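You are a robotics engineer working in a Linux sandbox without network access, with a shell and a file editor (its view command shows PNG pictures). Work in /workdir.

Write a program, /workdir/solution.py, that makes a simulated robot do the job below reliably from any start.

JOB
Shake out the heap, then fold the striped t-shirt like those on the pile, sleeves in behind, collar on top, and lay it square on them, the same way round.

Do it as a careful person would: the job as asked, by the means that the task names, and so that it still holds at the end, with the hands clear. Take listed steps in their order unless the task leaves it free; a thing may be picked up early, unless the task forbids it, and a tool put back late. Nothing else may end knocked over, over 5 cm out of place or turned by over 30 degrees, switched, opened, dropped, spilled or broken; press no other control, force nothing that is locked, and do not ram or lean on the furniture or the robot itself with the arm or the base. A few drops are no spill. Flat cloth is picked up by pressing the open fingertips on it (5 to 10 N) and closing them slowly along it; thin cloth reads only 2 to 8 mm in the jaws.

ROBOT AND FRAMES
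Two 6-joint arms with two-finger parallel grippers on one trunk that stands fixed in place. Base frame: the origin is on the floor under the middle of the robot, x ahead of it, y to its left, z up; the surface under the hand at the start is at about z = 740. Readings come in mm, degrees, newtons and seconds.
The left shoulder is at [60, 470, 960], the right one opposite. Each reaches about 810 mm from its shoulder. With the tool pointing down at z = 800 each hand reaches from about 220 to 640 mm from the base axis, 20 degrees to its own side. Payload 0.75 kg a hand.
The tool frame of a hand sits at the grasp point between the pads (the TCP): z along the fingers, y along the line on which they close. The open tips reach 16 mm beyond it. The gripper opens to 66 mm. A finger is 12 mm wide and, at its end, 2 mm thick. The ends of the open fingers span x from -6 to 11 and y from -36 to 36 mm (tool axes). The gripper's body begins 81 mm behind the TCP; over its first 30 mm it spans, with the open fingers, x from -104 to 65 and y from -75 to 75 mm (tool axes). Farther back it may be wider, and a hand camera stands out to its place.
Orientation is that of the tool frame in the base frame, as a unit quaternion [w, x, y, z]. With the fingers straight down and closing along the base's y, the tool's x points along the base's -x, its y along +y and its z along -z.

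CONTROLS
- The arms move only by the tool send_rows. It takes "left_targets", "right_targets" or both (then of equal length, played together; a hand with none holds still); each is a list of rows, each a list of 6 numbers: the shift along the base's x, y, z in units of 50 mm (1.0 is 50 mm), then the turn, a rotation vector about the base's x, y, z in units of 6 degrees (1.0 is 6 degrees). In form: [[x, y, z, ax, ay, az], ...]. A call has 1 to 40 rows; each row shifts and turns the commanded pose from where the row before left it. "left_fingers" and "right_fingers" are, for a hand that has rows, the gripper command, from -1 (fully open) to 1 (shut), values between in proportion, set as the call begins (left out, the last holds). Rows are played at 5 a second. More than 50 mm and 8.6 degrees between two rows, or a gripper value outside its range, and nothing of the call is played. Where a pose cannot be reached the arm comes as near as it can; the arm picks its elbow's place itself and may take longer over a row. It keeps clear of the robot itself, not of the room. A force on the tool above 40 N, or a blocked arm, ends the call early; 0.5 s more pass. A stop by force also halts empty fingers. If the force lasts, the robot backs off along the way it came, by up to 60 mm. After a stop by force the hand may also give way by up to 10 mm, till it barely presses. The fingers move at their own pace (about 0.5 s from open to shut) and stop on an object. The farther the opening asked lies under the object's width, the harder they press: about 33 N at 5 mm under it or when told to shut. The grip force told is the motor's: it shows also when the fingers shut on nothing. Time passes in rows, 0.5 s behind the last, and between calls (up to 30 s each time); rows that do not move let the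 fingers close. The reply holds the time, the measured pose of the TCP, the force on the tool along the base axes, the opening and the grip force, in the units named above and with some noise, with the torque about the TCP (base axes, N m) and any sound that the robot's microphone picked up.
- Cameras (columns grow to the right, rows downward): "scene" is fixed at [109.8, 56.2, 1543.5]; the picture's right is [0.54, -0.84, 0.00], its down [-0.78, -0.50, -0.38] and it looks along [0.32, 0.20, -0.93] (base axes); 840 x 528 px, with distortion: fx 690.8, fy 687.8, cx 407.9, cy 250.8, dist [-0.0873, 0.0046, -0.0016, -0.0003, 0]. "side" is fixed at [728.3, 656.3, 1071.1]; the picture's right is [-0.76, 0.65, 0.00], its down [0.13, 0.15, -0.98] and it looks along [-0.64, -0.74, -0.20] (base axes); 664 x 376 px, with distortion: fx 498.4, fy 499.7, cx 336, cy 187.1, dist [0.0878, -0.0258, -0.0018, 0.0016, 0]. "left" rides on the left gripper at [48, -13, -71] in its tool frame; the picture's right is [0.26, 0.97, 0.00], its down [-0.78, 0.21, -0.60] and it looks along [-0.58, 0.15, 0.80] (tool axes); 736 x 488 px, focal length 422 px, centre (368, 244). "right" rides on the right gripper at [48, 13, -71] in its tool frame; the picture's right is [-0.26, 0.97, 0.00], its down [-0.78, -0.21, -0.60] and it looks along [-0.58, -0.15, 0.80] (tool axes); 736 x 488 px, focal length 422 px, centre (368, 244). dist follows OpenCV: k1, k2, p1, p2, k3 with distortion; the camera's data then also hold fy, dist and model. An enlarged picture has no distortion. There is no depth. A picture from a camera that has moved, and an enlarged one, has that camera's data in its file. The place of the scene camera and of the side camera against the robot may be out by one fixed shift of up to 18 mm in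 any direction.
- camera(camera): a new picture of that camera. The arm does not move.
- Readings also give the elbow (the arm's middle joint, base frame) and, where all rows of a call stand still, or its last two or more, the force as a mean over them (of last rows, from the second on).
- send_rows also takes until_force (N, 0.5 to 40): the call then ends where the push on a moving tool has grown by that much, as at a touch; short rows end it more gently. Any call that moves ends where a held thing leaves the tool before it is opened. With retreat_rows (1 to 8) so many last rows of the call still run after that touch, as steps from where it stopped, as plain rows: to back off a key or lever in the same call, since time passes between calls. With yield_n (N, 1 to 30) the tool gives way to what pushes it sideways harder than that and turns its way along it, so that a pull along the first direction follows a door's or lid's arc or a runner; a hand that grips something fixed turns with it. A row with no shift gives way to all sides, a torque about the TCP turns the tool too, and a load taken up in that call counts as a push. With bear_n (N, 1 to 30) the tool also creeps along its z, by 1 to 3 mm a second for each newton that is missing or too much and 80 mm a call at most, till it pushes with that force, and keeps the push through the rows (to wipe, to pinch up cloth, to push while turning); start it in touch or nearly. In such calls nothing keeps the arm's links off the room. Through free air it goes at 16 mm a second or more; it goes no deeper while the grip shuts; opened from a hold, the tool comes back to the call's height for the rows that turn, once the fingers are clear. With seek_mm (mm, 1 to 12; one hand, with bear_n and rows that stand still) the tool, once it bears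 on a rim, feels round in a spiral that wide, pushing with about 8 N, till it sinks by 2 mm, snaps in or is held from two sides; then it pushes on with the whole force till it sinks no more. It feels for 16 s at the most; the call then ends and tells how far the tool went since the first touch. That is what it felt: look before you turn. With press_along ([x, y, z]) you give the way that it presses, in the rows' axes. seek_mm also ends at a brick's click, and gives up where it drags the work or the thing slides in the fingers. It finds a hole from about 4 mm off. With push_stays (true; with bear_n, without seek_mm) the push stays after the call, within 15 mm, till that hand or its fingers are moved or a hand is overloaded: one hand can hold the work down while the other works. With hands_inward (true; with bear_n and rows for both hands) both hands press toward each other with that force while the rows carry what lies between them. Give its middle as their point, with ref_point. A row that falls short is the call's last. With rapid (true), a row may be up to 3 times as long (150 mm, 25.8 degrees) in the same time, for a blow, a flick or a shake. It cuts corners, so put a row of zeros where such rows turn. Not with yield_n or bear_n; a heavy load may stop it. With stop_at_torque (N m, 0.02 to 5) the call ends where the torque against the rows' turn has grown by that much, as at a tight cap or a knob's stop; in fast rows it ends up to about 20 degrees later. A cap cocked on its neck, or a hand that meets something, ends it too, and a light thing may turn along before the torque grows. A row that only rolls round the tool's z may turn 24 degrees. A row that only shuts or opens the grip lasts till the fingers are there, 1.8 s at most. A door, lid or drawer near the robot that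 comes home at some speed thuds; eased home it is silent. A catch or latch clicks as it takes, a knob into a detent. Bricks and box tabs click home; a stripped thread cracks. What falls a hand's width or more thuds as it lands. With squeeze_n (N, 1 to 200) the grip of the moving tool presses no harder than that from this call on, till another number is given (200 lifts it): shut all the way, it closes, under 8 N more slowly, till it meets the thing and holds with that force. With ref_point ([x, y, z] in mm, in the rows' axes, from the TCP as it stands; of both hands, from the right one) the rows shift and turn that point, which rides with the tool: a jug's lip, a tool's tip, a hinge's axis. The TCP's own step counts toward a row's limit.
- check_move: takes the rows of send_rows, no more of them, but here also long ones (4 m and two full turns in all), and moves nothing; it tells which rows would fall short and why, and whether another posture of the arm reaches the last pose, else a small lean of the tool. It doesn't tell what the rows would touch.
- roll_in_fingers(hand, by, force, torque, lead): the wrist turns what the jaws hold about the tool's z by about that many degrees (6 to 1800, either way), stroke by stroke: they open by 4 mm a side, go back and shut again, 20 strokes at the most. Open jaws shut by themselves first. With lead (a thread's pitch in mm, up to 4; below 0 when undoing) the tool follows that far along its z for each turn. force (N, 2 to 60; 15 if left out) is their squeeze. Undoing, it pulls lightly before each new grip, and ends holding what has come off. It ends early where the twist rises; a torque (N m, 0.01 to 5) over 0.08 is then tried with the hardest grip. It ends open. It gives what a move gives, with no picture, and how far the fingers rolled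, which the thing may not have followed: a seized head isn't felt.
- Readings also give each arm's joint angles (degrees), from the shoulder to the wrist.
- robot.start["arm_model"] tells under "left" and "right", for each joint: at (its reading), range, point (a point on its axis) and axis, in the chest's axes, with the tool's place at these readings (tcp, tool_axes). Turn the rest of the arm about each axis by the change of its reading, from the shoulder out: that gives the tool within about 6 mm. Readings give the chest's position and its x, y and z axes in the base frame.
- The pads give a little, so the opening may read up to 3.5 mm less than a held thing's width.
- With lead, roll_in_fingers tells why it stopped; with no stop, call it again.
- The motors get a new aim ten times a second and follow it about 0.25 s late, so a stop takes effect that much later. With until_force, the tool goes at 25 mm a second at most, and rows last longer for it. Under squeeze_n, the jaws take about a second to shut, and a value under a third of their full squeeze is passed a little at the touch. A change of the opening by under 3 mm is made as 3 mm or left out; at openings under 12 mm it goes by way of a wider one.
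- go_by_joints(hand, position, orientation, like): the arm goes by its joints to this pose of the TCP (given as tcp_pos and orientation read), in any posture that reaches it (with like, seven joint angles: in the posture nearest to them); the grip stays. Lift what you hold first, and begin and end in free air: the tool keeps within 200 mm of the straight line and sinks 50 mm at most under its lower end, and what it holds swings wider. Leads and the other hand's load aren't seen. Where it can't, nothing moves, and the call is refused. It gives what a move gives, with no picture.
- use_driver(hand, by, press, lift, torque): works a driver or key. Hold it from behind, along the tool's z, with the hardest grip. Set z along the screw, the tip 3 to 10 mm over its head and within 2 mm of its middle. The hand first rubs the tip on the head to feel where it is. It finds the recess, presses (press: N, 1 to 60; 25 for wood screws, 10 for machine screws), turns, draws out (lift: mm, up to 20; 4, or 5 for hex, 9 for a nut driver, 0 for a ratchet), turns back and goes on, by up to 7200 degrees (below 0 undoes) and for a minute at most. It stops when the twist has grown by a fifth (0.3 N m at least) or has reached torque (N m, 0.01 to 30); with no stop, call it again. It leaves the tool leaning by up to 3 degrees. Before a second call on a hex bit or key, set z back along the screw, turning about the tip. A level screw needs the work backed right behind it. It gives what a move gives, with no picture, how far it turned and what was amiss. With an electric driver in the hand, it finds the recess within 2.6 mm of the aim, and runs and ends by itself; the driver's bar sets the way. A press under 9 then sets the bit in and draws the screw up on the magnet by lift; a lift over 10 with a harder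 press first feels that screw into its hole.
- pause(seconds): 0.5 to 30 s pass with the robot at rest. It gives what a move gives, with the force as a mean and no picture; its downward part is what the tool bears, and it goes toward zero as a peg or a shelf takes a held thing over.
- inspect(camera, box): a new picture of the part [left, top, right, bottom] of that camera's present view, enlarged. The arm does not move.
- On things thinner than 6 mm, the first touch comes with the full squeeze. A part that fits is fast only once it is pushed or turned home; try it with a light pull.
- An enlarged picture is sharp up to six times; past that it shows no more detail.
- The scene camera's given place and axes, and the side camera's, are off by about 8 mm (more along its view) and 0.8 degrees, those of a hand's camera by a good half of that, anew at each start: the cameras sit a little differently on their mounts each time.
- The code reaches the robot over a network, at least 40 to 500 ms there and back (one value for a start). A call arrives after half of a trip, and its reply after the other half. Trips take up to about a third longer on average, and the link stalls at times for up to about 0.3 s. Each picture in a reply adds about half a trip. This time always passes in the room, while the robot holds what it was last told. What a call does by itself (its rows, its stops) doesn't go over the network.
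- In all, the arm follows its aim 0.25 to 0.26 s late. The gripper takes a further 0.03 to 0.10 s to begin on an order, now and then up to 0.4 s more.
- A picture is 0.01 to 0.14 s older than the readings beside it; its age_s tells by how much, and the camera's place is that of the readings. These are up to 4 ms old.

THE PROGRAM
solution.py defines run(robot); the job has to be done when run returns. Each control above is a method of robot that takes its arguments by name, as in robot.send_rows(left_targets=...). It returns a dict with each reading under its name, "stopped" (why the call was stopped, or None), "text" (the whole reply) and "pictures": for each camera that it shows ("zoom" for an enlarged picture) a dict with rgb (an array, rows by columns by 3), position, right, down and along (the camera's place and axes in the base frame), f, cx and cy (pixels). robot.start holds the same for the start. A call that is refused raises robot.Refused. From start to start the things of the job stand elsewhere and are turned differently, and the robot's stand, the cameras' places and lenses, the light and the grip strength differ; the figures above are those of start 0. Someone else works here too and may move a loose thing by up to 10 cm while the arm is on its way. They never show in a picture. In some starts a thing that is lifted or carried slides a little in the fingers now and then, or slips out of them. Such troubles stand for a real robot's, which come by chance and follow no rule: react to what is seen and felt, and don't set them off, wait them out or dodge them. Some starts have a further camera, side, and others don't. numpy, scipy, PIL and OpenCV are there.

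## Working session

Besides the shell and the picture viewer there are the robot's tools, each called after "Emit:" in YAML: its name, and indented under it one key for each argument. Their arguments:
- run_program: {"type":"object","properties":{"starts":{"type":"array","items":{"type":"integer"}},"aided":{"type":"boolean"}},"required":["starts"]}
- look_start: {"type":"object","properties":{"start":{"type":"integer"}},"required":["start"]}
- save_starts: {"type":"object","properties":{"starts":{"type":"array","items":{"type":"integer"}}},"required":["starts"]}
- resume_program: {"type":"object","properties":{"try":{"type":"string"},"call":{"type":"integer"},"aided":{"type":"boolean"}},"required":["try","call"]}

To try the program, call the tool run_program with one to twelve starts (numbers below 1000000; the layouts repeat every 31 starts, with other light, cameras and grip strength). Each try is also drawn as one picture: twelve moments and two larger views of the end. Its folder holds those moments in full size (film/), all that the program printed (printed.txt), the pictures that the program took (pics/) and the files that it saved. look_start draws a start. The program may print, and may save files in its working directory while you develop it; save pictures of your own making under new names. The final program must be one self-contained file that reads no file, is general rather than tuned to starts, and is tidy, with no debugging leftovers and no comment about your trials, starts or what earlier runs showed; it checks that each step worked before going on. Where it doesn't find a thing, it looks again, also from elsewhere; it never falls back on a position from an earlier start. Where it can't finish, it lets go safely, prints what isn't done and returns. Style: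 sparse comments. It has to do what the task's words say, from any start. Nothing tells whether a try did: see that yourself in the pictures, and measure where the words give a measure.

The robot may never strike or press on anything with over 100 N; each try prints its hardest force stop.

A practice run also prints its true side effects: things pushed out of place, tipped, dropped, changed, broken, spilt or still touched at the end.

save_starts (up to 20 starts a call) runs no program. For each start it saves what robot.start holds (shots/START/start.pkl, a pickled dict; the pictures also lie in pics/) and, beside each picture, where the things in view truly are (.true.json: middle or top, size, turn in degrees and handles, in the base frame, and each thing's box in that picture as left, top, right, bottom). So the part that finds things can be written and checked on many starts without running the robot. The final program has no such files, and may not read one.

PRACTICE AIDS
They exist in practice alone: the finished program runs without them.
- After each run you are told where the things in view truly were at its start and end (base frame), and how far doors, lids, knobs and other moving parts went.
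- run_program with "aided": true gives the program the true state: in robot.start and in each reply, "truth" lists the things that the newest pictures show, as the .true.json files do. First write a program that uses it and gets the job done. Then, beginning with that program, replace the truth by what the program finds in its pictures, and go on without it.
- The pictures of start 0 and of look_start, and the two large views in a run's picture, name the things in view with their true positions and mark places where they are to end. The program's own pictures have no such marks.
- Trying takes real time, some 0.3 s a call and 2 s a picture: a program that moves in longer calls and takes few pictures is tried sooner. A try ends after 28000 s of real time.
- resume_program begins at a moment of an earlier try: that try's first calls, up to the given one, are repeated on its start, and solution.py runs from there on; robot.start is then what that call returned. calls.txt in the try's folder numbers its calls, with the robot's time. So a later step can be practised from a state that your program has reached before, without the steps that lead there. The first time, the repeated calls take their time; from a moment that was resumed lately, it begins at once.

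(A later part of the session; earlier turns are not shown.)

Emit:
run_program:
  starts: [5,8,9,10,13,20,2,6,21,22,27,28]
  aided: true

```text
start 5: the program ran to its end; ended at 146 s after 63 calls; force stops 0; side effects: none; picture: runs/014_start5/film.png
truly, at the start (base frame, mm): striped t-shirt middle [445.0, -12.0, 772.0], its own corners (two of the hem, then the upper outer ends) [[366.0, -1.0, 741.0], [439.0, -8.0, 741.0], [474.0, -119.0, 741.0], [406.0, 74.0, 741.0]], the middle of its top edge [522.0, -51.0, 745.0], 20% lying open; folded red t-shirt middle [372.0, 438.0, 801.0], turned -95.0 degrees; yo-yo middle [240.0, -320.0, 755.0], turned 90.0 degrees; folded grey t-shirt middle [375.0, 429.0, 780.0], turned -94.0 degrees; folded yellow t-shirt middle [375.0, 438.0, 759.0], turned -96.0 degrees; t-shirt board middle [375.0, 437.0, 744.0], turned -95.0 degrees; green shorts middle [423.0, -419.0, 768.0], its own corners (two of the hem, then the upper outer ends) [[377.0, -402.0, 741.0], [404.0, -511.0, 741.0], [454.0, -472.0, 743.0], [471.0, -435.0, 741.0]], the middle of its top edge [543.0, -430.0, 756.0], 25% lying open
truly, at the end (base frame, mm): striped t-shirt middle [364.0, 460.0, 809.0], its own corners (two of the hem, then the upper outer ends) [[389.0, 548.0, 742.0], [409.0, 377.0, 813.0], [315.0, 344.0, 802.0], [393.0, 573.0, 771.0]], the middle of its top edge [476.0, 438.0, 813.0], 35% lying open; green shorts middle [423.0, -419.0, 768.0], its own corners (two of the hem, then the upper outer ends) [[377.0, -402.0, 741.0], [404.0, -511.0, 741.0], [454.0, -472.0, 743.0], [471.0, -435.0, 741.0]], the middle of its top edge [543.0, -430.0, 756.0], 25% lying open; yo-yo middle [240.0, -320.0, 755.0],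 turned 90.0 degrees; folded red t-shirt middle [377.0, 443.0, 801.0], turned -94.0 degrees; folded grey t-shirt middle [380.0, 435.0, 780.0], turned -94.0 degrees; folded yellow t-shirt middle [379.0, 443.0, 759.0], turned -95.0 degrees

start 8: the program ran to its end; ended at 166 s after 63 calls; force stops 0; side effects: none; picture: runs/014_start8/film.png
truly, at the start (base frame, mm): striped t-shirt middle [454.0, 79.0, 772.0], its own corners (two of the hem, then the upper outer ends) [[376.0, 64.0, 741.0], [447.0, 81.0, 741.0], [515.0, -13.0, 741.0], [390.0, 148.0, 741.0]], the middle of its top edge [540.0, 66.0, 745.0], 20% lying open; folded red t-shirt middle [320.0, 440.0, 801.0], turned -88.0 degrees; folded grey t-shirt middle [327.0, 438.0, 780.0], turned -87.0 degrees; yo-yo middle [240.0, -320.0, 755.0], turned 90.0 degrees; folded yellow t-shirt middle [323.0, 440.0, 759.0], turned -89.0 degrees; t-shirt board middle [323.0, 439.0, 744.0], turned -88.0 degrees; green shorts middle [423.0, -419.0, 768.0], its own corners (two of the hem, then the upper outer ends) [[377.0, -402.0, 741.0], [404.0, -511.0, 741.0], [454.0, -472.0, 743.0], [471.0, -435.0, 741.0]], the middle of its top edge [543.0, -430.0, 756.0], 25% lying open; whistle middle [213.0, -441.0, 749.0], turned -98.0 degrees
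truly, at the end (base frame, mm): striped t-shirt middle [305.0, 461.0, 813.0], its own corners (two of the hem, then the upper outer ends) [[336.0, 538.0, 771.0], [361.0, 353.0, 810.0], [265.0, 376.0, 818.0], [266.0, 524.0, 825.0]], the middle of its top edge [421.0, 450.0, 813.0], 34% lying open; green shorts middle [423.0, -419.0, 768.0], its own corners (two of the hem, then the upper outer ends) [[377.0, -402.0, 741.0], [404.0, -511.0, 741.0], [454.0, -472.0, 743.0], [471.0, -435.0, 741.0]], the middle of its top edge [543.0, -430.0, 756.0], 25% lying open; yo-yo middle [240.0, -320.0, 755.0], turned 90.0 degrees; whistle middle [213.0, -441.0, 749.0], turned -98.0 degrees; folded red t-shirt middle [319.0, 447.0, 801.0], turned -88.0 degrees; folded grey t-shirt middle [326.0, 444.0, 780.0], turned -87.0 degrees; folded yellow t-shirt middle [322.0, 447.0, 759.0], turned -89.0 degrees; t-shirt board middle [322.0, 445.0, 744.0], turned -88.0 degrees

start 9: the program ran to its end; ended at 109 s after 37 calls; force stops 1, the hardest at 40 N; side effects: tee board was pushed out of place; picture: runs/014_start9/film.png
truly, at the start (base frame, mm): striped t-shirt middle [412.0, 65.0, 772.0], its own corners (two of the hem, then the upper outer ends) [[333.0, 72.0, 741.0], [406.0, 70.0, 741.0], [447.0, -40.0, 741.0], [369.0, 149.0, 741.0]], the middle of its top edge [492.0, 30.0, 745.0], 20% lying open; yo-yo middle [240.0, -320.0, 755.0], turned 90.0 degrees; green shorts middle [423.0, -419.0, 768.0], its own corners (two of the hem, then the upper outer ends) [[378.0, -402.0, 741.0], [404.0, -511.0, 741.0], [454.0, -472.0, 743.0], [471.0, -435.0, 741.0]], the middle of its top edge [543.0, -429.0, 756.0], 25% lying open; folded red t-shirt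 middle [342.0, 409.0, 801.0], turned -99.0 degrees; folded grey t-shirt middle [345.0, 398.0, 780.0], turned -98.0 degrees; folded yellow t-shirt middle [345.0, 409.0, 759.0], turned -100.0 degrees; whistle middle [213.0, -441.0, 749.0], turned -98.0 degrees; t-shirt board middle [346.0, 408.0, 744.0], turned -99.0 degrees
truly, at the end (base frame, mm): striped t-shirt middle [440.0, 0.0, 750.0], its own corners (two of the hem, then the upper outer ends) [[226.0, 10.0, 742.0], [224.0, -4.0, 745.0], [538.0, -68.0, 746.0], [521.0, 29.0, 741.0]], the middle of its top edge [628.0, -16.0, 742.0], 50% lying open; folded yellow t-shirt middle [332.0, 321.0, 759.0], turned -100.0 degrees; folded grey t-shirt middle [332.0, 310.0, 780.0], turned -98.0 degrees; t-shirt board middle [333.0, 316.0, 744.0], turned -99.0 degrees; folded red t-shirt middle [329.0, 320.0, 801.0], turned -99.0 degrees; green shorts middle [423.0, -419.0, 768.0], its own corners (two of the hem, then the upper outer ends) [[378.0, -402.0, 741.0], [404.0, -511.0, 741.0], [454.0, -472.0, 743.0], [471.0, -435.0, 741.0]], the middle of its top edge [543.0, -429.0, 756.0], 25% lying open; yo-yo middle [240.0, -320.0, 755.0], turned 90.0 degrees; whistle middle [213.0, -441.0, 749.0], turned -98.0 degrees
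EXC

start 10: the program ran to its end; ended at 143 s after 63 calls; force stops 0; side effects: none; picture: runs/014_start10/film.png
truly, at the start (base frame, mm): striped t-shirt middle [376.0, 78.0, 772.0], its own corners (two of the hem, then the upper outer ends) [[297.0, 77.0, 741.0], [370.0, 82.0, 741.0], [422.0, -22.0, 741.0], [324.0, 157.0, 741.0]], the middle of its top edge [459.0, 52.0, 745.0], 20% lying open; folded red t-shirt middle [379.0, 439.0, 801.0], turned -78.0 degrees; folded grey t-shirt middle [386.0, 441.0, 780.0], turned -78.0 degrees; folded yellow t-shirt middle [382.0, 440.0, 759.0], turned -79.0 degrees; t-shirt board middle [383.0, 439.0, 744.0], turned -78.0 degrees; yo-yo middle [240.0, -320.0, 755.0], turned 90.0 degrees; green shorts middle [423.0, -419.0, 768.0], its own corners (two of the hem, then the upper outer ends) [[377.0, -402.0, 741.0], [404.0, -511.0, 741.0], [454.0, -472.0, 743.0], [471.0, -435.0, 741.0]], the middle of its top edge [543.0, -430.0, 756.0], 25% lying open
truly, at the end (base frame, mm): striped t-shirt middle [308.0, 449.0, 817.0], its own corners (two of the hem, then the upper outer ends) [[329.0, 572.0, 757.0], [409.0, 369.0, 818.0], [330.0, 323.0, 825.0], [300.0, 473.0, 829.0]], the middle of its top edge [426.0, 468.0, 813.0], 33% lying open; green shorts middle [423.0, -419.0, 768.0], its own corners (two of the hem, then the upper outer ends) [[377.0, -402.0, 741.0], [404.0, -511.0, 741.0], [454.0, -472.0, 743.0], [471.0, -435.0, 741.0]], the middle of its top edge [543.0, -430.0, 756.0], 25% lying open; yo-yo middle [240.0, -320.0, 755.0], turned 90.0 degrees; whistle middle [213.0, -441.0, 749.0], turned -98.0 degrees; folded red t-shirt middle [331.0, 430.0, 801.0], turned -76.0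 degrees; folded grey t-shirt middle [338.0, 431.0, 780.0], turned -75.0 degrees

start 13: the program ran to its end; ended at 169 s after 58 calls; force stops 0; side effects: none; picture: runs/014_start13/film.png
truly, at the start (base frame, mm): striped t-shirt middle [441.0, 90.0, 772.0], its own corners (two of the hem, then the upper outer ends) [[362.0, 100.0, 741.0], [435.0, 95.0, 741.0], [471.0, -16.0, 741.0], [401.0, 176.0, 741.0]], the middle of its top edge [519.0, 52.0, 745.0], 21% lying open; folded red t-shirt middle [357.0, 420.0, 801.0], turned -79.0 degrees; folded grey t-shirt middle [364.0, 421.0, 780.0], turned -78.0 degrees; folded yellow t-shirt middle [360.0, 420.0, 759.0], turned -79.0 degrees; t-shirt board middle [361.0, 419.0, 744.0], turned -79.0 degrees; yo-yo middle [240.0, -320.0, 755.0], turned 90.0 degrees; green shorts middle [423.0, -419.0, 768.0], its own corners (two of the hem, then the upper outer ends) [[378.0, -402.0, 741.0], [404.0, -511.0, 741.0], [454.0, -472.0, 743.0], [471.0, -435.0, 741.0]], the middle of its top edge [543.0, -429.0, 756.0], 25% lying open; whistle middle [213.0, -441.0, 749.0], turned -98.0 degrees
truly, at the end (base frame, mm): striped t-shirt middle [354.0, 425.0, 824.0], its own corners (two of the hem, then the upper outer ends) [[433.0, 464.0, 816.0], [444.0, 345.0, 821.0], [405.0, 408.0, 827.0], [422.0, 475.0, 830.0]], the middle of its top edge [461.0, 443.0, 815.0], 31% lying open; green shorts middle [423.0, -419.0, 768.0], its own corners (two of the hem, then the upper outer ends) [[378.0, -402.0, 741.0], [404.0, -511.0, 741.0], [454.0, -472.0, 743.0], [471.0, -435.0, 741.0]], the middle of its top edge [543.0, -429.0, 756.0], 25% lying open; yo-yo middle [240.0, -320.0, 755.0], turned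 90.0 degrees; whistle middle [213.0, -441.0, 749.0], turned -98.0 degrees; folded red t-shirt middle [364.0, 419.0, 801.0], turned -85.0 degrees

start 20: the program ran to its end; ended at 152 s after 63 calls; force stops 0; side effects: none; picture: runs/014_start20/film.png
truly, at the start (base frame, mm): striped t-shirt middle [371.0, 9.0, 772.0], its own corners (two of the hem, then the upper outer ends) [[292.0, 14.0, 741.0], [365.0, 13.0, 741.0], [408.0, -95.0, 741.0], [326.0, 92.0, 741.0]], the middle of its top edge [452.0, -24.0, 745.0], 20% lying open; yo-yo middle [240.0, -320.0, 755.0], turned 90.0 degrees; folded red t-shirt middle [396.0, 425.0, 801.0], turned -99.0 degrees; green shorts middle [423.0, -419.0, 768.0], its own corners (two of the hem, then the upper outer ends) [[377.0, -402.0, 741.0], [404.0, -511.0, 741.0], [454.0, -472.0, 743.0], [471.0, -435.0, 741.0]], the middle of its top edge [543.0, -430.0, 756.0], 25% lying open; folded grey t-shirt middle [399.0, 414.0, 780.0], turned -99.0 degrees; folded yellow t-shirt middle [399.0, 425.0, 759.0], turned -100.0 degrees; whistle middle [213.0, -441.0, 749.0], turned -98.0 degrees; t-shirt board middle [399.0, 424.0, 744.0], turned -99.0 degrees
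truly, at the end (base frame, mm): striped t-shirt middle [361.0, 473.0, 815.0], its own corners (two of the hem, then the upper outer ends) [[395.0, 566.0, 742.0], [392.0, 370.0, 815.0], [288.0, 350.0, 784.0], [348.0, 570.0, 795.0]], the middle of its top edge [451.0, 421.0, 813.0], 30% lying open; green shorts middle [423.0, -419.0, 768.0], its own corners (two of the hem, then the upper outer ends) [[377.0, -402.0, 741.0], [404.0, -511.0, 741.0], [454.0, -472.0, 743.0], [471.0, -435.0, 741.0]], the middle of its top edge [543.0, -430.0, 756.0], 25% lying open; yo-yo middle [240.0, -320.0, 755.0], turned 90.0 degrees; whistle middle [213.0, -441.0, 749.0], turned -98.0 degrees; folded red t-shirt middle [368.0, 438.0, 801.0], turned -100.0 degrees; folded grey t-shirt middle [373.0, 428.0, 780.0], turned -99.0 degrees; folded yellow t-shirt middle [373.0, 440.0, 759.0], turned -100.0 degrees

start 2: the program ran to its end; ended at 96 s after 37 calls; force stops 1, the hardest at 40 N; side effects: none; picture: runs/014_start2/film.png
truly, at the start (base frame, mm): striped t-shirt middle [472.0, 54.0, 772.0], its own corners (two of the hem, then the upper outer ends) [[396.0, 77.0, 741.0], [467.0, 59.0, 741.0], [485.0, -56.0, 741.0], [447.0, 145.0, 741.0]], the middle of its top edge [543.0, 4.0, 745.0], 20% lying open; yo-yo middle [240.0, -320.0, 755.0], turned 90.0 degrees; folded red t-shirt middle [311.0, 448.0, 801.0], turned -84.0 degrees; folded grey t-shirt middle [318.0, 449.0, 780.0], turned -83.0 degrees; folded yellow t-shirt middle [314.0, 448.0, 759.0], turned -85.0 degrees; t-shirt board middle [315.0, 447.0, 744.0], turned -84.0 degrees
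truly, at the end (base frame, mm): striped t-shirt middle [455.0, -10.0, 751.0], its own corners (two of the hem, then the upper outer ends) [[217.0, 14.0, 742.0], [324.0, -168.0, 750.0], [584.0, -38.0, 741.0], [518.0, 15.0, 741.0]], the middle of its top edge [636.0, -6.0, 746.0], 49% lying open; folded yellow t-shirt middle [314.0, 443.0, 759.0], turned -85.0 degrees; t-shirt board middle [315.0, 441.0, 744.0], turned -85.0 degrees; folded grey t-shirt middle [318.0, 442.0, 780.0], turned -84.0 degrees; folded red t-shirt middle [311.0, 441.0, 801.0], turned -85.0 degrees; green shorts middle [423.0, -419.0, 768.0], its own corners (two of the hem, then the upper outer ends) [[377.0, -402.0, 741.0], [404.0, -511.0, 741.0], [454.0, -472.0, 743.0], [471.0, -435.0, 741.0]], the middle of its top edge [543.0, -430.0, 756.0], 25% lying open; yo-yo middle [240.0, -320.0, 755.0], turned 90.0 degrees; whistle middle [213.0, -441.0, 749.0], turned -98.0 degrees
EXC

start 6: the program ran to its end; ended at 154 s after 63 calls; force stops 0; side effects: none; picture: runs/014_start6/film.png
truly, at the start (base frame, mm): striped t-shirt middle [483.0, -6.0, 772.0], its own corners (two of the hem, then the upper outer ends) [[404.0, -3.0, 741.0], [477.0, -2.0, 741.0], [522.0, -109.0, 741.0], [436.0, 76.0, 741.0]], the middle of its top edge [564.0, -37.0, 745.0], 21% lying open; folded red t-shirt middle [387.0, 466.0, 801.0], turned -73.0 degrees; folded grey t-shirt middle [393.0, 464.0, 780.0], turned -72.0 degrees; folded yellow t-shirt middle [390.0, 467.0, 759.0], turned -74.0 degrees; t-shirt board middle [391.0, 466.0, 744.0], turned -73.0 degrees; green shorts middle [423.0, -419.0, 768.0], its own corners (two of the hem, then the upper outer ends) [[377.0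, -402.0, 741.0], [404.0, -511.0, 741.0], [454.0, -472.0, 743.0], [471.0, -435.0, 741.0]], the middle of its top edge [543.0, -430.0, 756.0], 25% lying open; whistle middle [213.0, -441.0, 749.0], turned -98.0 degrees
truly, at the end (base frame, mm): striped t-shirt middle [346.0, 486.0, 815.0], its own corners (two of the hem, then the upper outer ends) [[275.0, 599.0, 749.0], [427.0, 408.0, 813.0], [376.0, 398.0, 817.0], [352.0, 534.0, 825.0]], the middle of its top edge [478.0, 510.0, 813.0], 35% lying open; green shorts middle [423.0, -419.0, 768.0], its own corners (two of the hem, then the upper outer ends) [[377.0, -402.0, 741.0], [404.0, -511.0, 741.0], [454.0, -472.0, 743.0], [471.0, -435.0, 741.0]], the middle of its top edge [543.0, -430.0, 756.0], 25% lying open; yo-yo middle [240.0, -320.0, 755.0], turned 90.0 degrees; whistle middle [213.0, -441.0, 749.0], turned -98.0 degrees; folded red t-shirt middle [372.0, 466.0, 801.0], turned -71.0 degrees; folded grey t-shirt middle [379.0, 464.0, 780.0], turned -70.0 degrees; folded yellow t-shirt middle [376.0, 469.0, 759.0], turned -72.0 degrees

start 21: the program ran to its end; ended at 147 s after 58 calls; force stops 0; side effects: none; picture: runs/014_start21/film.png
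truly, at the start (base frame, mm): striped t-shirt middle [421.0, -4.0, 772.0], its own corners (two of the hem, then the upper outer ends) [[343.0, -18.0, 741.0], [414.0, -2.0, 741.0], [481.0, -97.0, 741.0], [358.0, 66.0, 741.0]], the middle of its top edge [507.0, -17.0, 745.0], 21% lying open; yo-yo middle [240.0, -320.0, 755.0], turned 90.0 degrees; folded red t-shirt middle [380.0, 468.0, 801.0], turned -120.0 degrees; folded grey t-shirt middle [379.0, 466.0, 780.0], turned -120.0 degrees; green shorts middle [423.0, -419.0, 768.0], its own corners (two of the hem, then the upper outer ends) [[377.0, -402.0, 741.0], [404.0, -511.0, 741.0], [454.0, -472.0, 743.0], [471.0, -435.0, 741.0]], the middle of its top edge [543.0, -430.0, 756.0], 25% lying open; folded yellow t-shirt middle [382.0, 467.0, 759.0], turned -121.0 degrees; t-shirt board middle [382.0, 465.0, 744.0], turned -120.0 degrees; whistle middle [213.0, -441.0, 749.0], turned -98.0 degrees
truly, at the end (base frame, mm): striped t-shirt middle [399.0, 388.0, 807.0], its own corners (two of the hem, then the upper outer ends) [[422.0, 260.0, 744.0], [428.0, 340.0, 819.0], [387.0, 395.0, 824.0], [461.0, 352.0, 750.0]], the middle of its top edge [497.0, 352.0, 790.0], 27% lying open; green shorts middle [423.0, -419.0, 768.0], its own corners (two of the hem, then the upper outer ends) [[377.0, -402.0, 741.0], [404.0, -511.0, 741.0], [454.0, -472.0, 743.0], [471.0, -435.0, 741.0]], the middle of its top edge [543.0, -430.0, 756.0], 25% lying open; yo-yo middle [240.0, -320.0, 755.0], turned 90.0 degrees; whistle middle [213.0, -441.0, 749.0], turned -98.0 degrees; folded red t-shirt middle [365.0, 480.0, 801.0], turned -115.0 degrees; folded grey t-shirt middle [365.0, 478.0, 780.0], turned -115.0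 degrees; folded yellow t-shirt middle [368.0, 479.0, 759.0], turned -116.0 degrees; t-shirt board middle [367.0, 476.0, 744.0], turned -115.0 degrees

start 22: the program ran to its end; ended at 165 s after 63 calls; force stops 0; side effects: kid tee is still touched; picture: runs/014_start22/film.png
truly, at the start (base frame, mm): striped t-shirt middle [437.0, 51.0, 772.0], its own corners (two of the hem, then the upper outer ends) [[361.0, 74.0, 741.0], [432.0, 56.0, 741.0], [449.0, -59.0, 741.0], [412.0, 142.0, 741.0]], the middle of its top edge [508.0, 0.0, 745.0], 21% lying open; yo-yo middle [240.0, -320.0, 755.0], turned 90.0 degrees; folded red t-shirt middle [334.0, 426.0, 801.0], turned -64.0 degrees; folded grey t-shirt middle [339.0, 419.0, 780.0], turned -63.0 degrees; folded yellow t-shirt middle [336.0, 427.0, 759.0], turned -65.0 degrees; green shorts middle [423.0, -419.0, 768.0], its own corners (two of the hem, then the upper outer ends) [[377.0, -402.0, 741.0], [404.0, -511.0, 741.0], [454.0, -472.0, 743.0], [471.0, -435.0, 741.0]], the middle of its top edge [543.0, -430.0, 756.0], 25% lying open; t-shirt board middle [337.0, 427.0, 744.0], turned -64.0 degrees; whistle middle [213.0, -441.0, 749.0], turned -98.0 degrees
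truly, at the end (base frame, mm): striped t-shirt middle [305.0, 455.0, 816.0], its own corners (two of the hem, then the upper outer ends) [[207.0, 512.0, 741.0], [395.0, 426.0, 813.0], [347.0, 373.0, 822.0], [320.0, 491.0, 829.0]], the middle of its top edge [423.0, 496.0, 813.0], 33% lying open; green shorts middle [423.0, -419.0, 768.0], its own corners (two of the hem, then the upper outer ends) [[377.0, -402.0, 741.0], [404.0, -511.0, 741.0], [454.0, -472.0, 743.0], [471.0, -435.0, 741.0]], the middle of its top edge [543.0, -430.0, 756.0], 25% lying open; yo-yo middle [240.0, -320.0, 755.0], turned 90.0 degrees; whistle middle [213.0, -441.0, 749.0], turned -98.0 degrees; folded red t-shirt middle [332.0, 428.0, 801.0], turned -61.0 degrees; folded grey t-shirt middle [337.0, 421.0, 780.0], turned -60.0 degrees

start 27: the program ran to its end; ended at 109 s after 44 calls; force stops 1, the hardest at 40 N; side effects: tee board was pushed out of place; tee pile is still touched; kid tee is still touched; picture: runs/014_start27/film.png
truly, at the start (base frame, mm): striped t-shirt middle [453.0, 12.0, 772.0], its own corners (two of the hem, then the upper outer ends) [[374.0, 21.0, 741.0], [447.0, 16.0, 741.0], [484.0, -94.0, 741.0], [412.0, 97.0, 741.0]], the middle of its top edge [531.0, -25.0, 745.0], 20% lying open; yo-yo middle [240.0, -320.0, 755.0], turned 90.0 degrees; folded red t-shirt middle [395.0, 439.0, 801.0], turned -65.0 degrees; folded grey t-shirt middle [400.0, 432.0, 780.0], turned -65.0 degrees; green shorts middle [423.0, -419.0, 768.0], its own corners (two of the hem, then the upper outer ends) [[377.0, -402.0, 741.0], [404.0, -511.0, 741.0], [454.0, -472.0, 743.0], [471.0, -435.0, 741.0]], the middle of its top edge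 [543.0, -430.0, 756.0], 25% lying open; folded yellow t-shirt middle [397.0, 440.0, 759.0], turned -66.0 degrees; t-shirt board middle [398.0, 440.0, 744.0], turned -66.0 degrees; whistle middle [213.0, -441.0, 749.0], turned -98.0 degrees
truly, at the end (base frame, mm): striped t-shirt middle [434.0, 5.0, 751.0], its own corners (two of the hem, then the upper outer ends) [[223.0, -8.0, 741.0], [230.0, 11.0, 746.0], [529.0, -57.0, 747.0], [521.0, 30.0, 747.0]], the middle of its top edge [610.0, -17.0, 742.0], 45% lying open; folded grey t-shirt middle [436.0, 232.0, 774.0], turned -81.0 degrees; t-shirt board middle [432.0, 228.0, 744.0], turned -82.0 degrees; folded red t-shirt middle [430.0, 229.0, 792.0], turned -82.0 degrees; folded yellow t-shirt middle [433.0, 231.0, 756.0], turned -83.0 degrees; yo-yo middle [240.0, -320.0, 755.0], turned 90.0 degrees; green shorts middle [423.0, -419.0, 768.0], its own corners (two of the hem, then the upper outer ends) [[377.0, -402.0, 741.0], [404.0, -511.0, 741.0], [454.0, -472.0, 743.0], [471.0, -435.0, 741.0]], the middle of its top edge [543.0, -430.0, 756.0], 25% lying open; whistle middle [213.0, -441.0, 749.0], turned -98.0 degrees
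EXC

start 28: the program ran to its end; ended at 154 s after 63 calls; force stops 0; side effects: none; picture: runs/014_start28/film.png
truly, at the start (base frame, mm): striped t-shirt middle [456.0, -15.0, 772.0], its own corners (two of the hem, then the upper outer ends) [[377.0, -16.0, 741.0], [450.0, -11.0, 741.0], [501.0, -115.0, 741.0], [405.0, 65.0, 741.0]], the middle of its top edge [539.0, -41.0, 745.0], 21% lying open; yo-yo middle [240.0, -320.0, 755.0], turned 90.0 degrees; folded red t-shirt middle [333.0, 418.0, 801.0], turned -61.0 degrees; green shorts middle [423.0, -419.0, 768.0], its own corners (two of the hem, then the upper outer ends) [[378.0, -402.0, 741.0], [404.0, -511.0, 741.0], [454.0, -472.0, 743.0], [471.0, -435.0, 741.0]], the middle of its top edge [543.0, -429.0, 756.0], 25% lying open; folded grey t-shirt middle [338.0, 412.0, 780.0], turned -60.0 degrees; folded yellow t-shirt middle [335.0, 419.0, 759.0], turned -62.0 degrees; whistle middle [213.0, -441.0, 749.0], turned -98.0 degrees; t-shirt board middle [336.0, 419.0, 744.0], turned -61.0 degrees
truly, at the end (base frame, mm): striped t-shirt middle [316.0, 428.0, 820.0], its own corners (two of the hem, then the upper outer ends) [[317.0, 540.0, 742.0], [400.0, 370.0, 813.0], [308.0, 336.0, 826.0], [291.0, 461.0, 818.0]], the middle of its top edge [428.0, 468.0, 815.0], 32% lying open; green shorts middle [423.0, -419.0, 768.0], its own corners (two of the hem, then the upper outer ends) [[378.0, -402.0, 741.0], [404.0, -511.0, 741.0], [454.0, -472.0, 743.0], [471.0, -435.0, 741.0]], the middle of its top edge [543.0, -429.0, 756.0], 25% lying open; yo-yo middle [240.0, -320.0, 755.0], turned 90.0 degrees; whistle middle [213.0, -441.0, 749.0], turned -98.0 degrees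; folded red t-shirt middle [332.0, 425.0, 801.0], turned -62.0 degrees; folded grey t-shirt middle [337.0, 419.0, 780.0], turned -61.0 degrees
```

```bash
cd /workdir; ls runs/014_start5/pics | grep png | tr '\n' ' '; S=5,8,10,20,6,22 YR="(420,-230)" python3 dev/show.py 014 260 scene,side "slice(3,None)"; python3 -c "
import cv2;print(cv2.imread('view/m.jpg').shape)"
```

```text
000_left.png 000_right.png 000_scene.png 000_side.png 012_scene.png 020_side.png 026_scene.png 044_scene.png 046_scene.png 052_scene.png 054_left.png 059_side.png 063_side.png 065_side.png 073_side.png 074_scene.png 080_scene.png (1308, 2340, 3)
```

View /workdir/view/m.jpg

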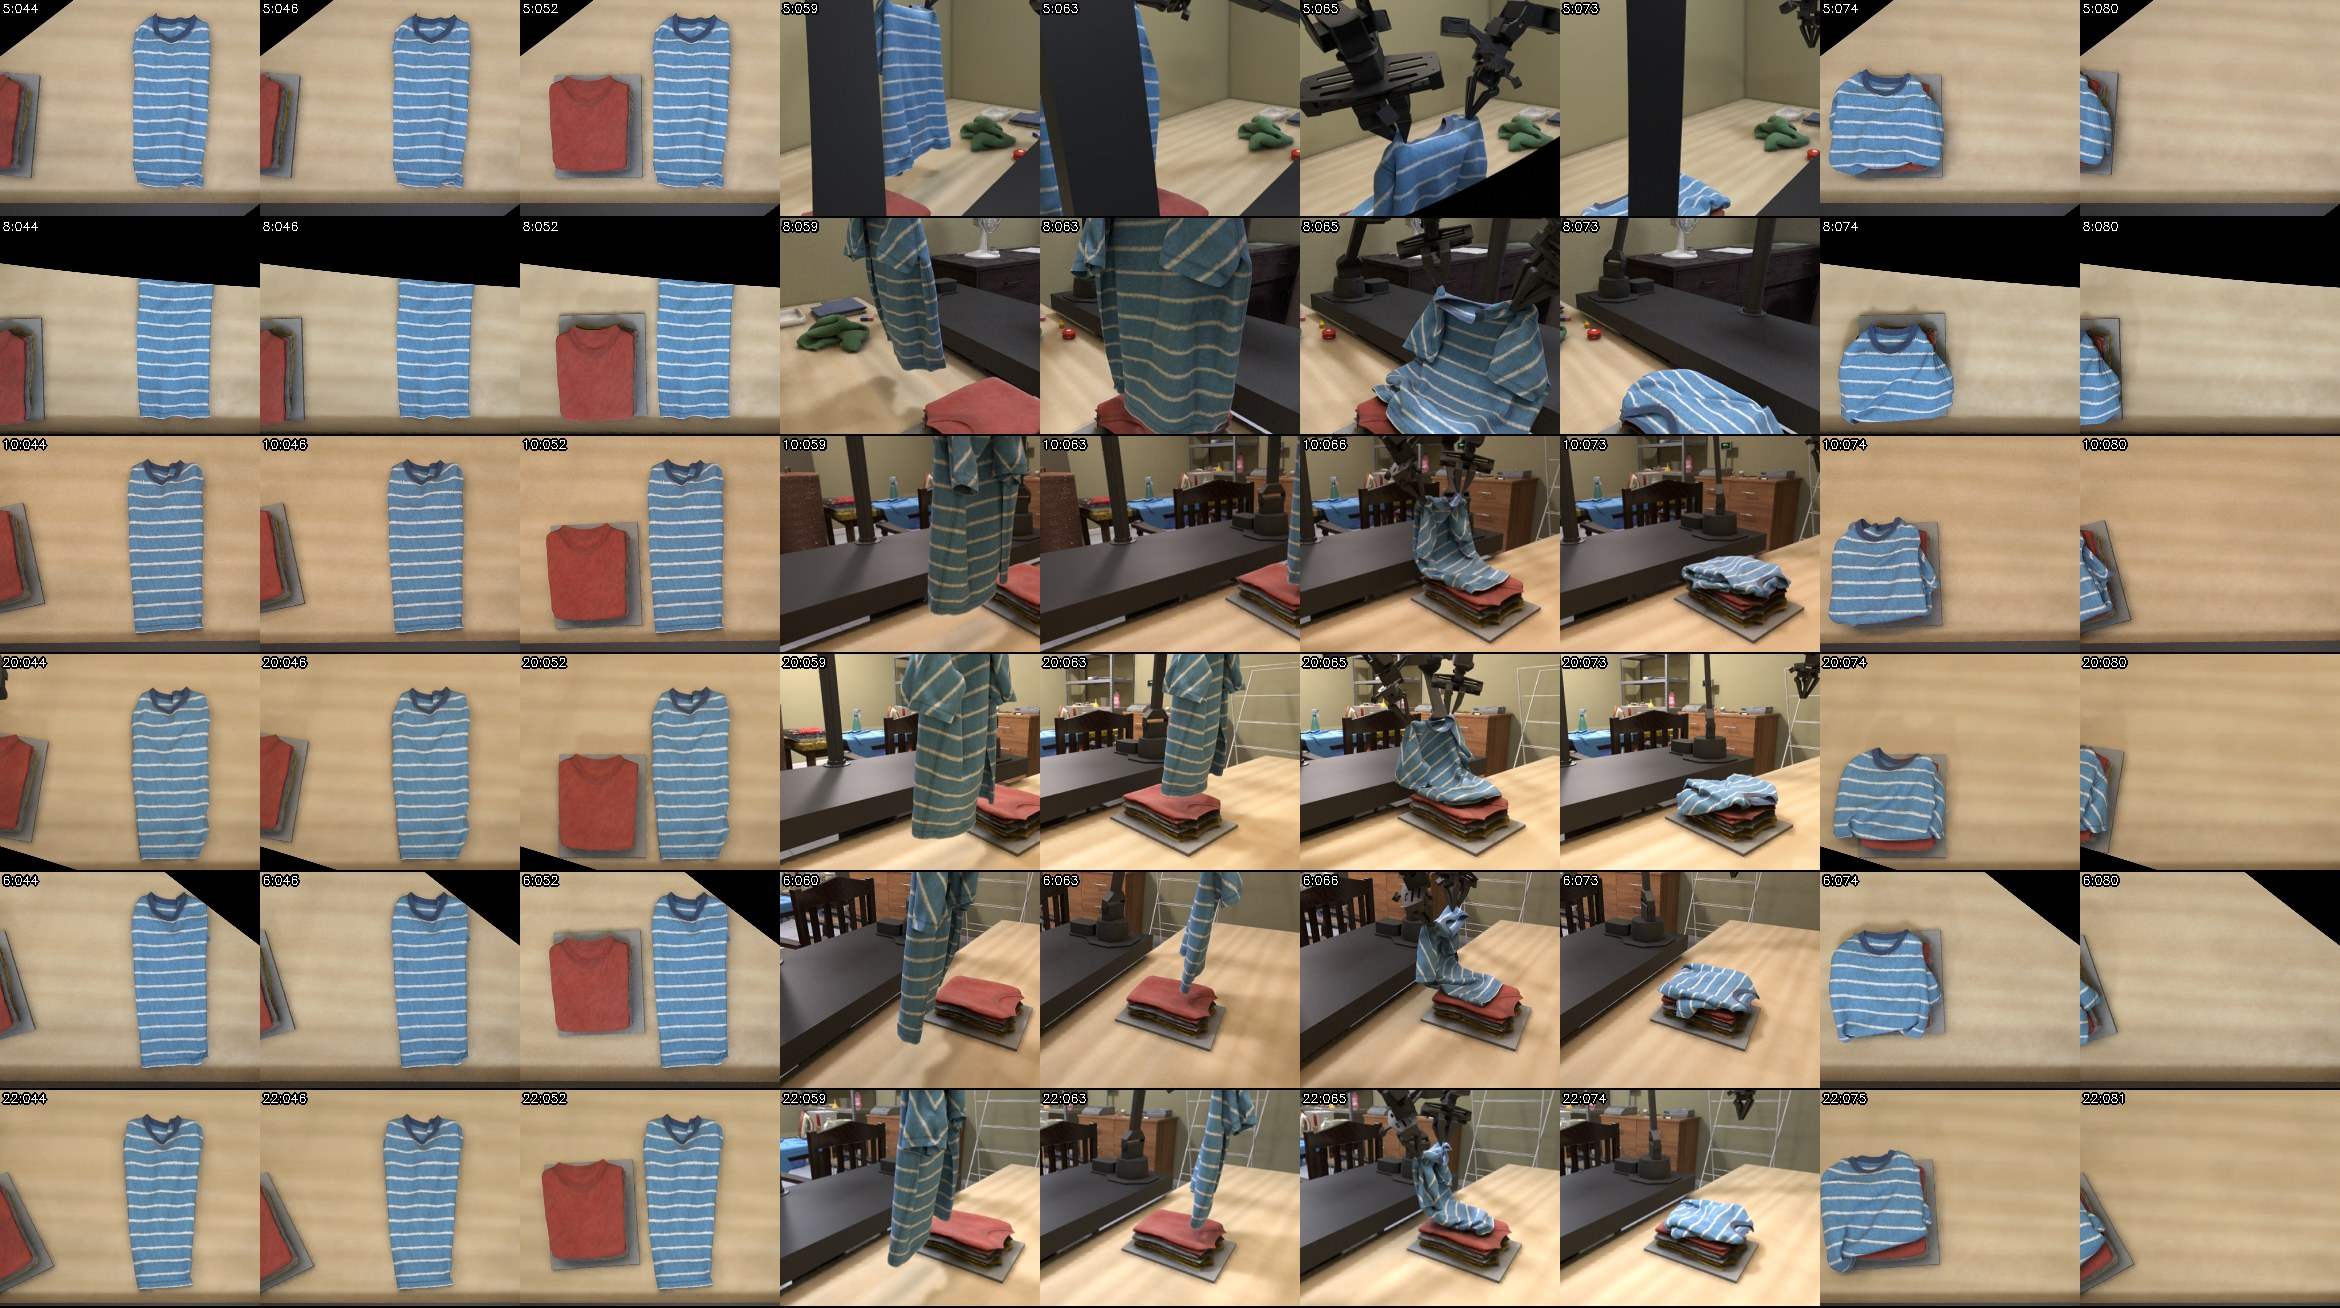

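```bash
cd /workdir; S=13,21,27,28 YR="(420,-230)" python3 dev/show.py 014 330 scene,side "slice(5,None)"; for s in 13 21 27; do grep -A40 -m1 strip runs/014_start$s/log.txt | grep -v '^    hem' | cut -c1-210 | head -24; echo; done; for s in 9 2; do grep -B6 -A3 '!!' runs/014_start$s/log.txt | cut -c1-210; done
```

```text
strip t=101.8 real=833 l:[ 382.  338. 1044.] e[ 2. -2. -6.] F[-2. -0. -9.] w21.8 r:[ 384. -336. 1049.] e[ 4.  4. -1.] F[14.  6.  5.] w21.6
frame (639,-3 @0.8)
pile [357.0, 420.0, 801.0] 11.0
push offset 32.81731407743647
down t=110.2 real=841 l:[365. 559. 748.] e[ 1. -0. 10.] F[4. 3. 5.] w65.6 r:[ 382. -337. 1049.] e[ 2.  3. -1.] F[8. 4. 1.] w21.6
pushed t=114.0 real=846 l:[363. 334. 745.] e[-4.  4.  7.] F[-9.  4.  5.] w65.6 r:[ 382. -338. 1049.] e[ 2.  2. -1.] F[ 7.  3. -0.] w21.6
pile [323.0, 229.0, 801.0] -8.0
grips {'left': (-89.18734840574626, 30), 'right': (90.81265159425374, 30)}
press t=127.3 real=865 l:[417.  64. 752.] e[ 1. -1. 19.] F[-12.  11.  22.] w39.6 r:[415. -78. 740.] e[-3. -3.  7.] F[-10.  -9.  10.] w39.4
shut t=133.3 real=918 l:[420.  61. 753.] e[ 4. -3. 20.] F[-5.  6. 19.] w3.4 r:[416. -77. 740.] e[-2. -1.  7.] F[-2. -2.  8.] w3.6
placed t=142.1 real=1002 l:[237. 314. 840.] e[1. 0. 7.] F[11. -1. -3.] w3.4 r:[218. 169. 827.] e[ 2. -3. -6.] F[ 3. 13.  2.] w3.4
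bundle t=152.7 real=1037 l:[ 301.  696. 1054.] e[ 1. -4.  4.] F[-8. -9. -8.] w24.2 r:[ 301. -399. 1101.] e[1. 1. 1.] F[-0.  0. -5.] w24.4
push offset -2.8161676389118404
down t=159.1 real=1041 l:[300.  96. 745.] e[-1.  1.  7.] F[ 1. -2.  5.] w65.8 r:[ 301. -399. 1102.] e[1. 1. 2.] F[ 1.  1. -2.] w24.4
pushed t=163.1 real=1059 l:[374. 307. 741.] e[-2. -1.  3.] F[11. -9. -1.] w65.8 r:[ 301. -399. 1103.] e[1. 1. 3.] F[ 0.  0. -2.] w24.4

strip t=84.9 real=670 l:[ 379.  338. 1041.] e[-1. -2. -9.] F[ 1. -1. -6.] w22.1 r:[ 385. -334. 1048.] e[ 5.  6. -2.] F[13.  7.  4.] w21.6
frame (652,-3 @-2.5)
pile [380.0, 468.0, 801.0] -30.0
push offset -32.028562759312116
down t=92.9 real=678 l:[420. 602. 745.] e[-2.  1.  7.] F[1. 1. 5.] w65.9 r:[ 384. -336. 1049.] e[ 4.  4. -1.] F[7. 4. 2.] w21.6
pushed t=97.3 real=684 l:[302. 352. 742.] e[-3.  4.  4.] F[ 8. -0. -2.] w65.9 r:[ 383. -337. 1049.] e[ 3.  3. -1.] F[8. 4. 0.] w21.6
pile [347.0, 251.0, 801.0] 4.0
grips {'left': (-92.54327889245988, 30), 'right': (87.45672110754012, 30)}
press t=108.5 real=703 l:[433.  66. 750.] e[ 1.  1. 17.] F[-8.  9. 17.] w40.0 r:[428. -48. 751.] e[-0.  3. 18.] F[-10.  -9.  16.] w39.5
shut t=114.2 real=755 l:[434.  66. 746.] e[ 2.  1. 13.] F[-2.  1. 11.] w0.0 r:[430. -47. 751.] e[ 2.  4. 18.] F[-8. -7. 14.] w3.5
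placed t=122.3 real=828 l:[244. 306. 835.] e[-1.  2.  2.] F[10. -2. -4.] w0.0 r:[260. 180. 824.] e[ 6. -4. -9.] F[ 9. 24.  2.] w3.2
bundle t=131.3 real=861 l:[ 297.  697. 1053.] e[-3. -3.  3.] F[-7. -7. -7.] w24.0 r:[ 304. -396. 1101.] e[4. 4. 1.] F[ 3.  2. -5.] w24.3
push offset -21.709595729833005
down t=136.7 real=872 l:[333. 116. 742.] e[-2.  2.  4.] F[-5.  6.  4.] w65.9 r:[ 304. -396. 1102.] e[4. 4. 2.] F[ 2.  2. -3.] w24.3
pushed t=141.1 real=911 l:[298. 381. 740.] e[-6.  0.  2.] F[ 6. -7. -5.] w65.9 r:[ 304. -396. 1103.] e[4. 4. 3.] F[ 3.  1. -2.] w24.3

strip t=86.9 real=707 l:[ 379.  342. 1043.] e[-1.  2. -7.] F[ 0.  0. -7.] w21.8 r:[ 386. -337. 1051.] e[6. 3. 1.] F[13.  5.  5.] w22.0
frame (626,-21 @-2.8)
pile [395.0, 439.0, 801.0] 25.0
push offset 80.14949032137883
down t=93.3 real=714 l:[409. 598. 746.] e[-1.  2.  8.] F[2. 2. 6.] w65.8 r:[ 384. -338. 1051.] e[4. 2. 1.] F[9. 4. 2.] w22.0
pushed t=97.5 real=720 l:[410. 337. 743.] e[-5.  5.  5.] F[-11.   6.   6.] w65.8 r:[ 384. -338. 1051.] e[4. 2. 1.] F[8. 4. 2.] w22.0
pile [428.0, 233.0, 801.0] 8.0
grips {'left': (-92.84508590510093, 30), 'right': (87.15491409489907, 30)}
press t=108.3 real=739 l:[406.  68. 749.] e[-2.  2. 16.] F[-12.  13.  21.] w39.7 r:[400. -90. 744.] e[-1. -4. 11.] F[-10. -12.  15.] w39.4
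!! t=109.3 real=749 l:[408.  66. 751.] e[-0.  0. 18.] F[-4.  3.  6.] w2.3 r:[402. -91. 742.] e[ 2. -5.  9.] F[-0.  1.  1.] w0.0
    ['stopped in row 1 (right hand): the force on the tool passed its limit at 40 N (the readings are from after the stop); the commanded pose is now the measured one']
Traceback (most recent call last):
  File "solution.py", line 283, in run
    work(robot)
    ~~~~^^^^^^^
  File "solution.py", line 349, in work
    grab(b, F, 222, w, 90, 30)
    ~~~~^^^^^^^^^^^^^^^^^^^^^^
  File "solution.py", line 278, in grab
    pinch(b, {h: (P[h], G[h]) for h in HANDS})
    ~~~~~^^^^^^^^^^^^^^^^^^^^^^^^^^^^^^^^^^^^^
  File "solution.py", line 217, in pinch
    b.fingers(grips, 0); b.say('shut')
    ~~~~~~~~~^^^^^^^^^^

    hem [226.  10. 742.] [224.  -4. 745.] slv [538. -68. 746.] [521.  29. 741.] neck [628. -16. 742.] 0.5 773.0
frame (645,-17 @-3.8)
pile [342.0, 409.0, 801.0] -9.0
push offset -13.825610283168476
down t=105.2 real=745 l:[350. 546. 745.] e[0. 1. 7.] F[2. 3. 5.] w66.1 r:[ 384. -339. 1050.] e[ 4.  1. -0.] F[9. 4. 2.] w21.8
    hem [226.  10. 742.] [224.  -4. 745.] slv [538. -68. 746.] [521.  29. 741.] neck [628. -16. 742.] 0.5 773.0
!! t=108.3 real=749 l:[330. 431. 744.] e[ 9. 91.  6.] F[-4. -1. -0.] w66.1 r:[ 383. -339. 1050.] e[3. 1. 0.] F[-1.  0. -1.] w21.8
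    ['stopped in row 11 (left hand): the force on the tool passed its limit at 40 N (the readings are from after the stop); the commanded pose is now the measured one']
    hem [226.  10. 742.] [224.  -4. 745.] slv [538. -68. 746.] [521.  29. 741.] neck [628. -16. 742.] 0.5 773.0
Traceback (most recent call last):
frame (653,-6 @-0.1)
pile [311.0, 448.0, 801.0] 6.0
push offset -0.5720868594790065
down t=94.3 real=736 l:[295. 582. 747.] e[-1. -1.  9.] F[2. 1. 6.] w65.9 r:[ 382. -338. 1048.] e[ 2.  2. -2.] F[9. 4. 2.] w22.2
    hem [217.  14. 742.] [ 324. -168.  750.] slv [584. -38. 741.] [518.  15. 741.] neck [636.  -6. 746.] 0.49 777.0
!! t=95.8 real=737 l:[299. 552. 743.] e[-35. 220.   5.] F[-4. -3. -0.] w65.9 r:[ 382. -339. 1048.] e[ 2.  1. -2.] F[1. 1. 2.] w22.2
    ['stopped in row 5 (left hand): the force on the tool passed its limit at 40 N (the readings are from after the stop); the commanded pose is now the measured one']
    hem [217.  14. 742.] [ 324. -168.  750.] slv [584. -38. 741.] [518.  15. 741.] neck [636.  -6. 746.] 0.49 777.0
Traceback (most recent call last):
```

View /workdir/view/m.jpg

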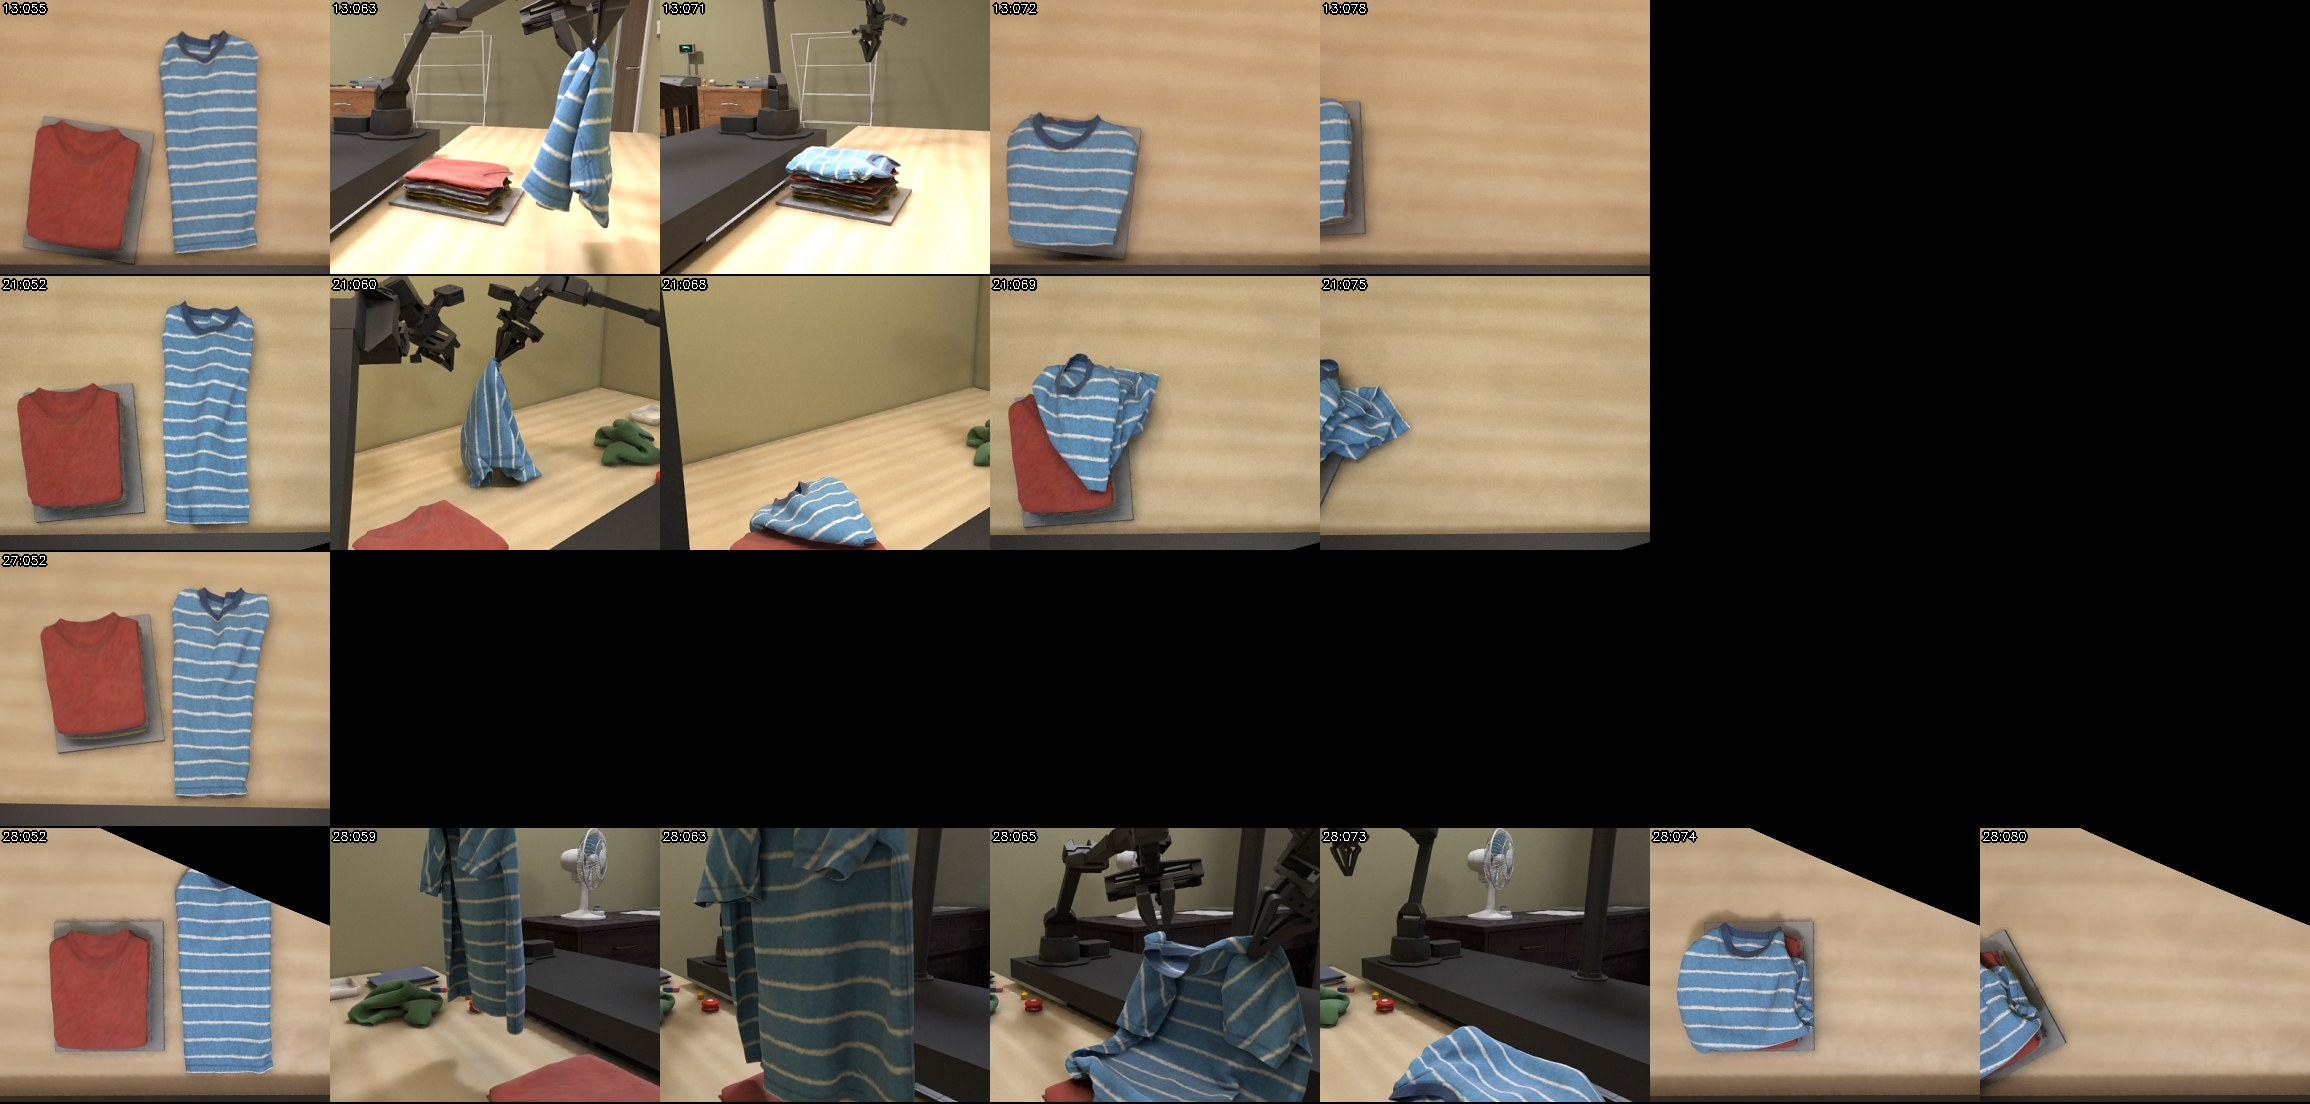

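```bash
cd /workdir; ls runs/014_start13 runs/014_start13/film; python3 - <<'E'
import cv2
im=cv2.imread('runs/014_start13/film.png'); print(im.shape)
E
```

```text
runs/014_start13:
calls.txt
film
film.png
log.txt
pics
printed.txt
solution.py

runs/014_start13/film:
00_0s.png
01_23s.png
02_29s.png
03_53s.png
04_59s.png
05_76s.png
06_91s.png
07_106s.png
08_120s.png
09_144s.png
10_154s.png
11_169s.png
(1000, 1280, 3)
```

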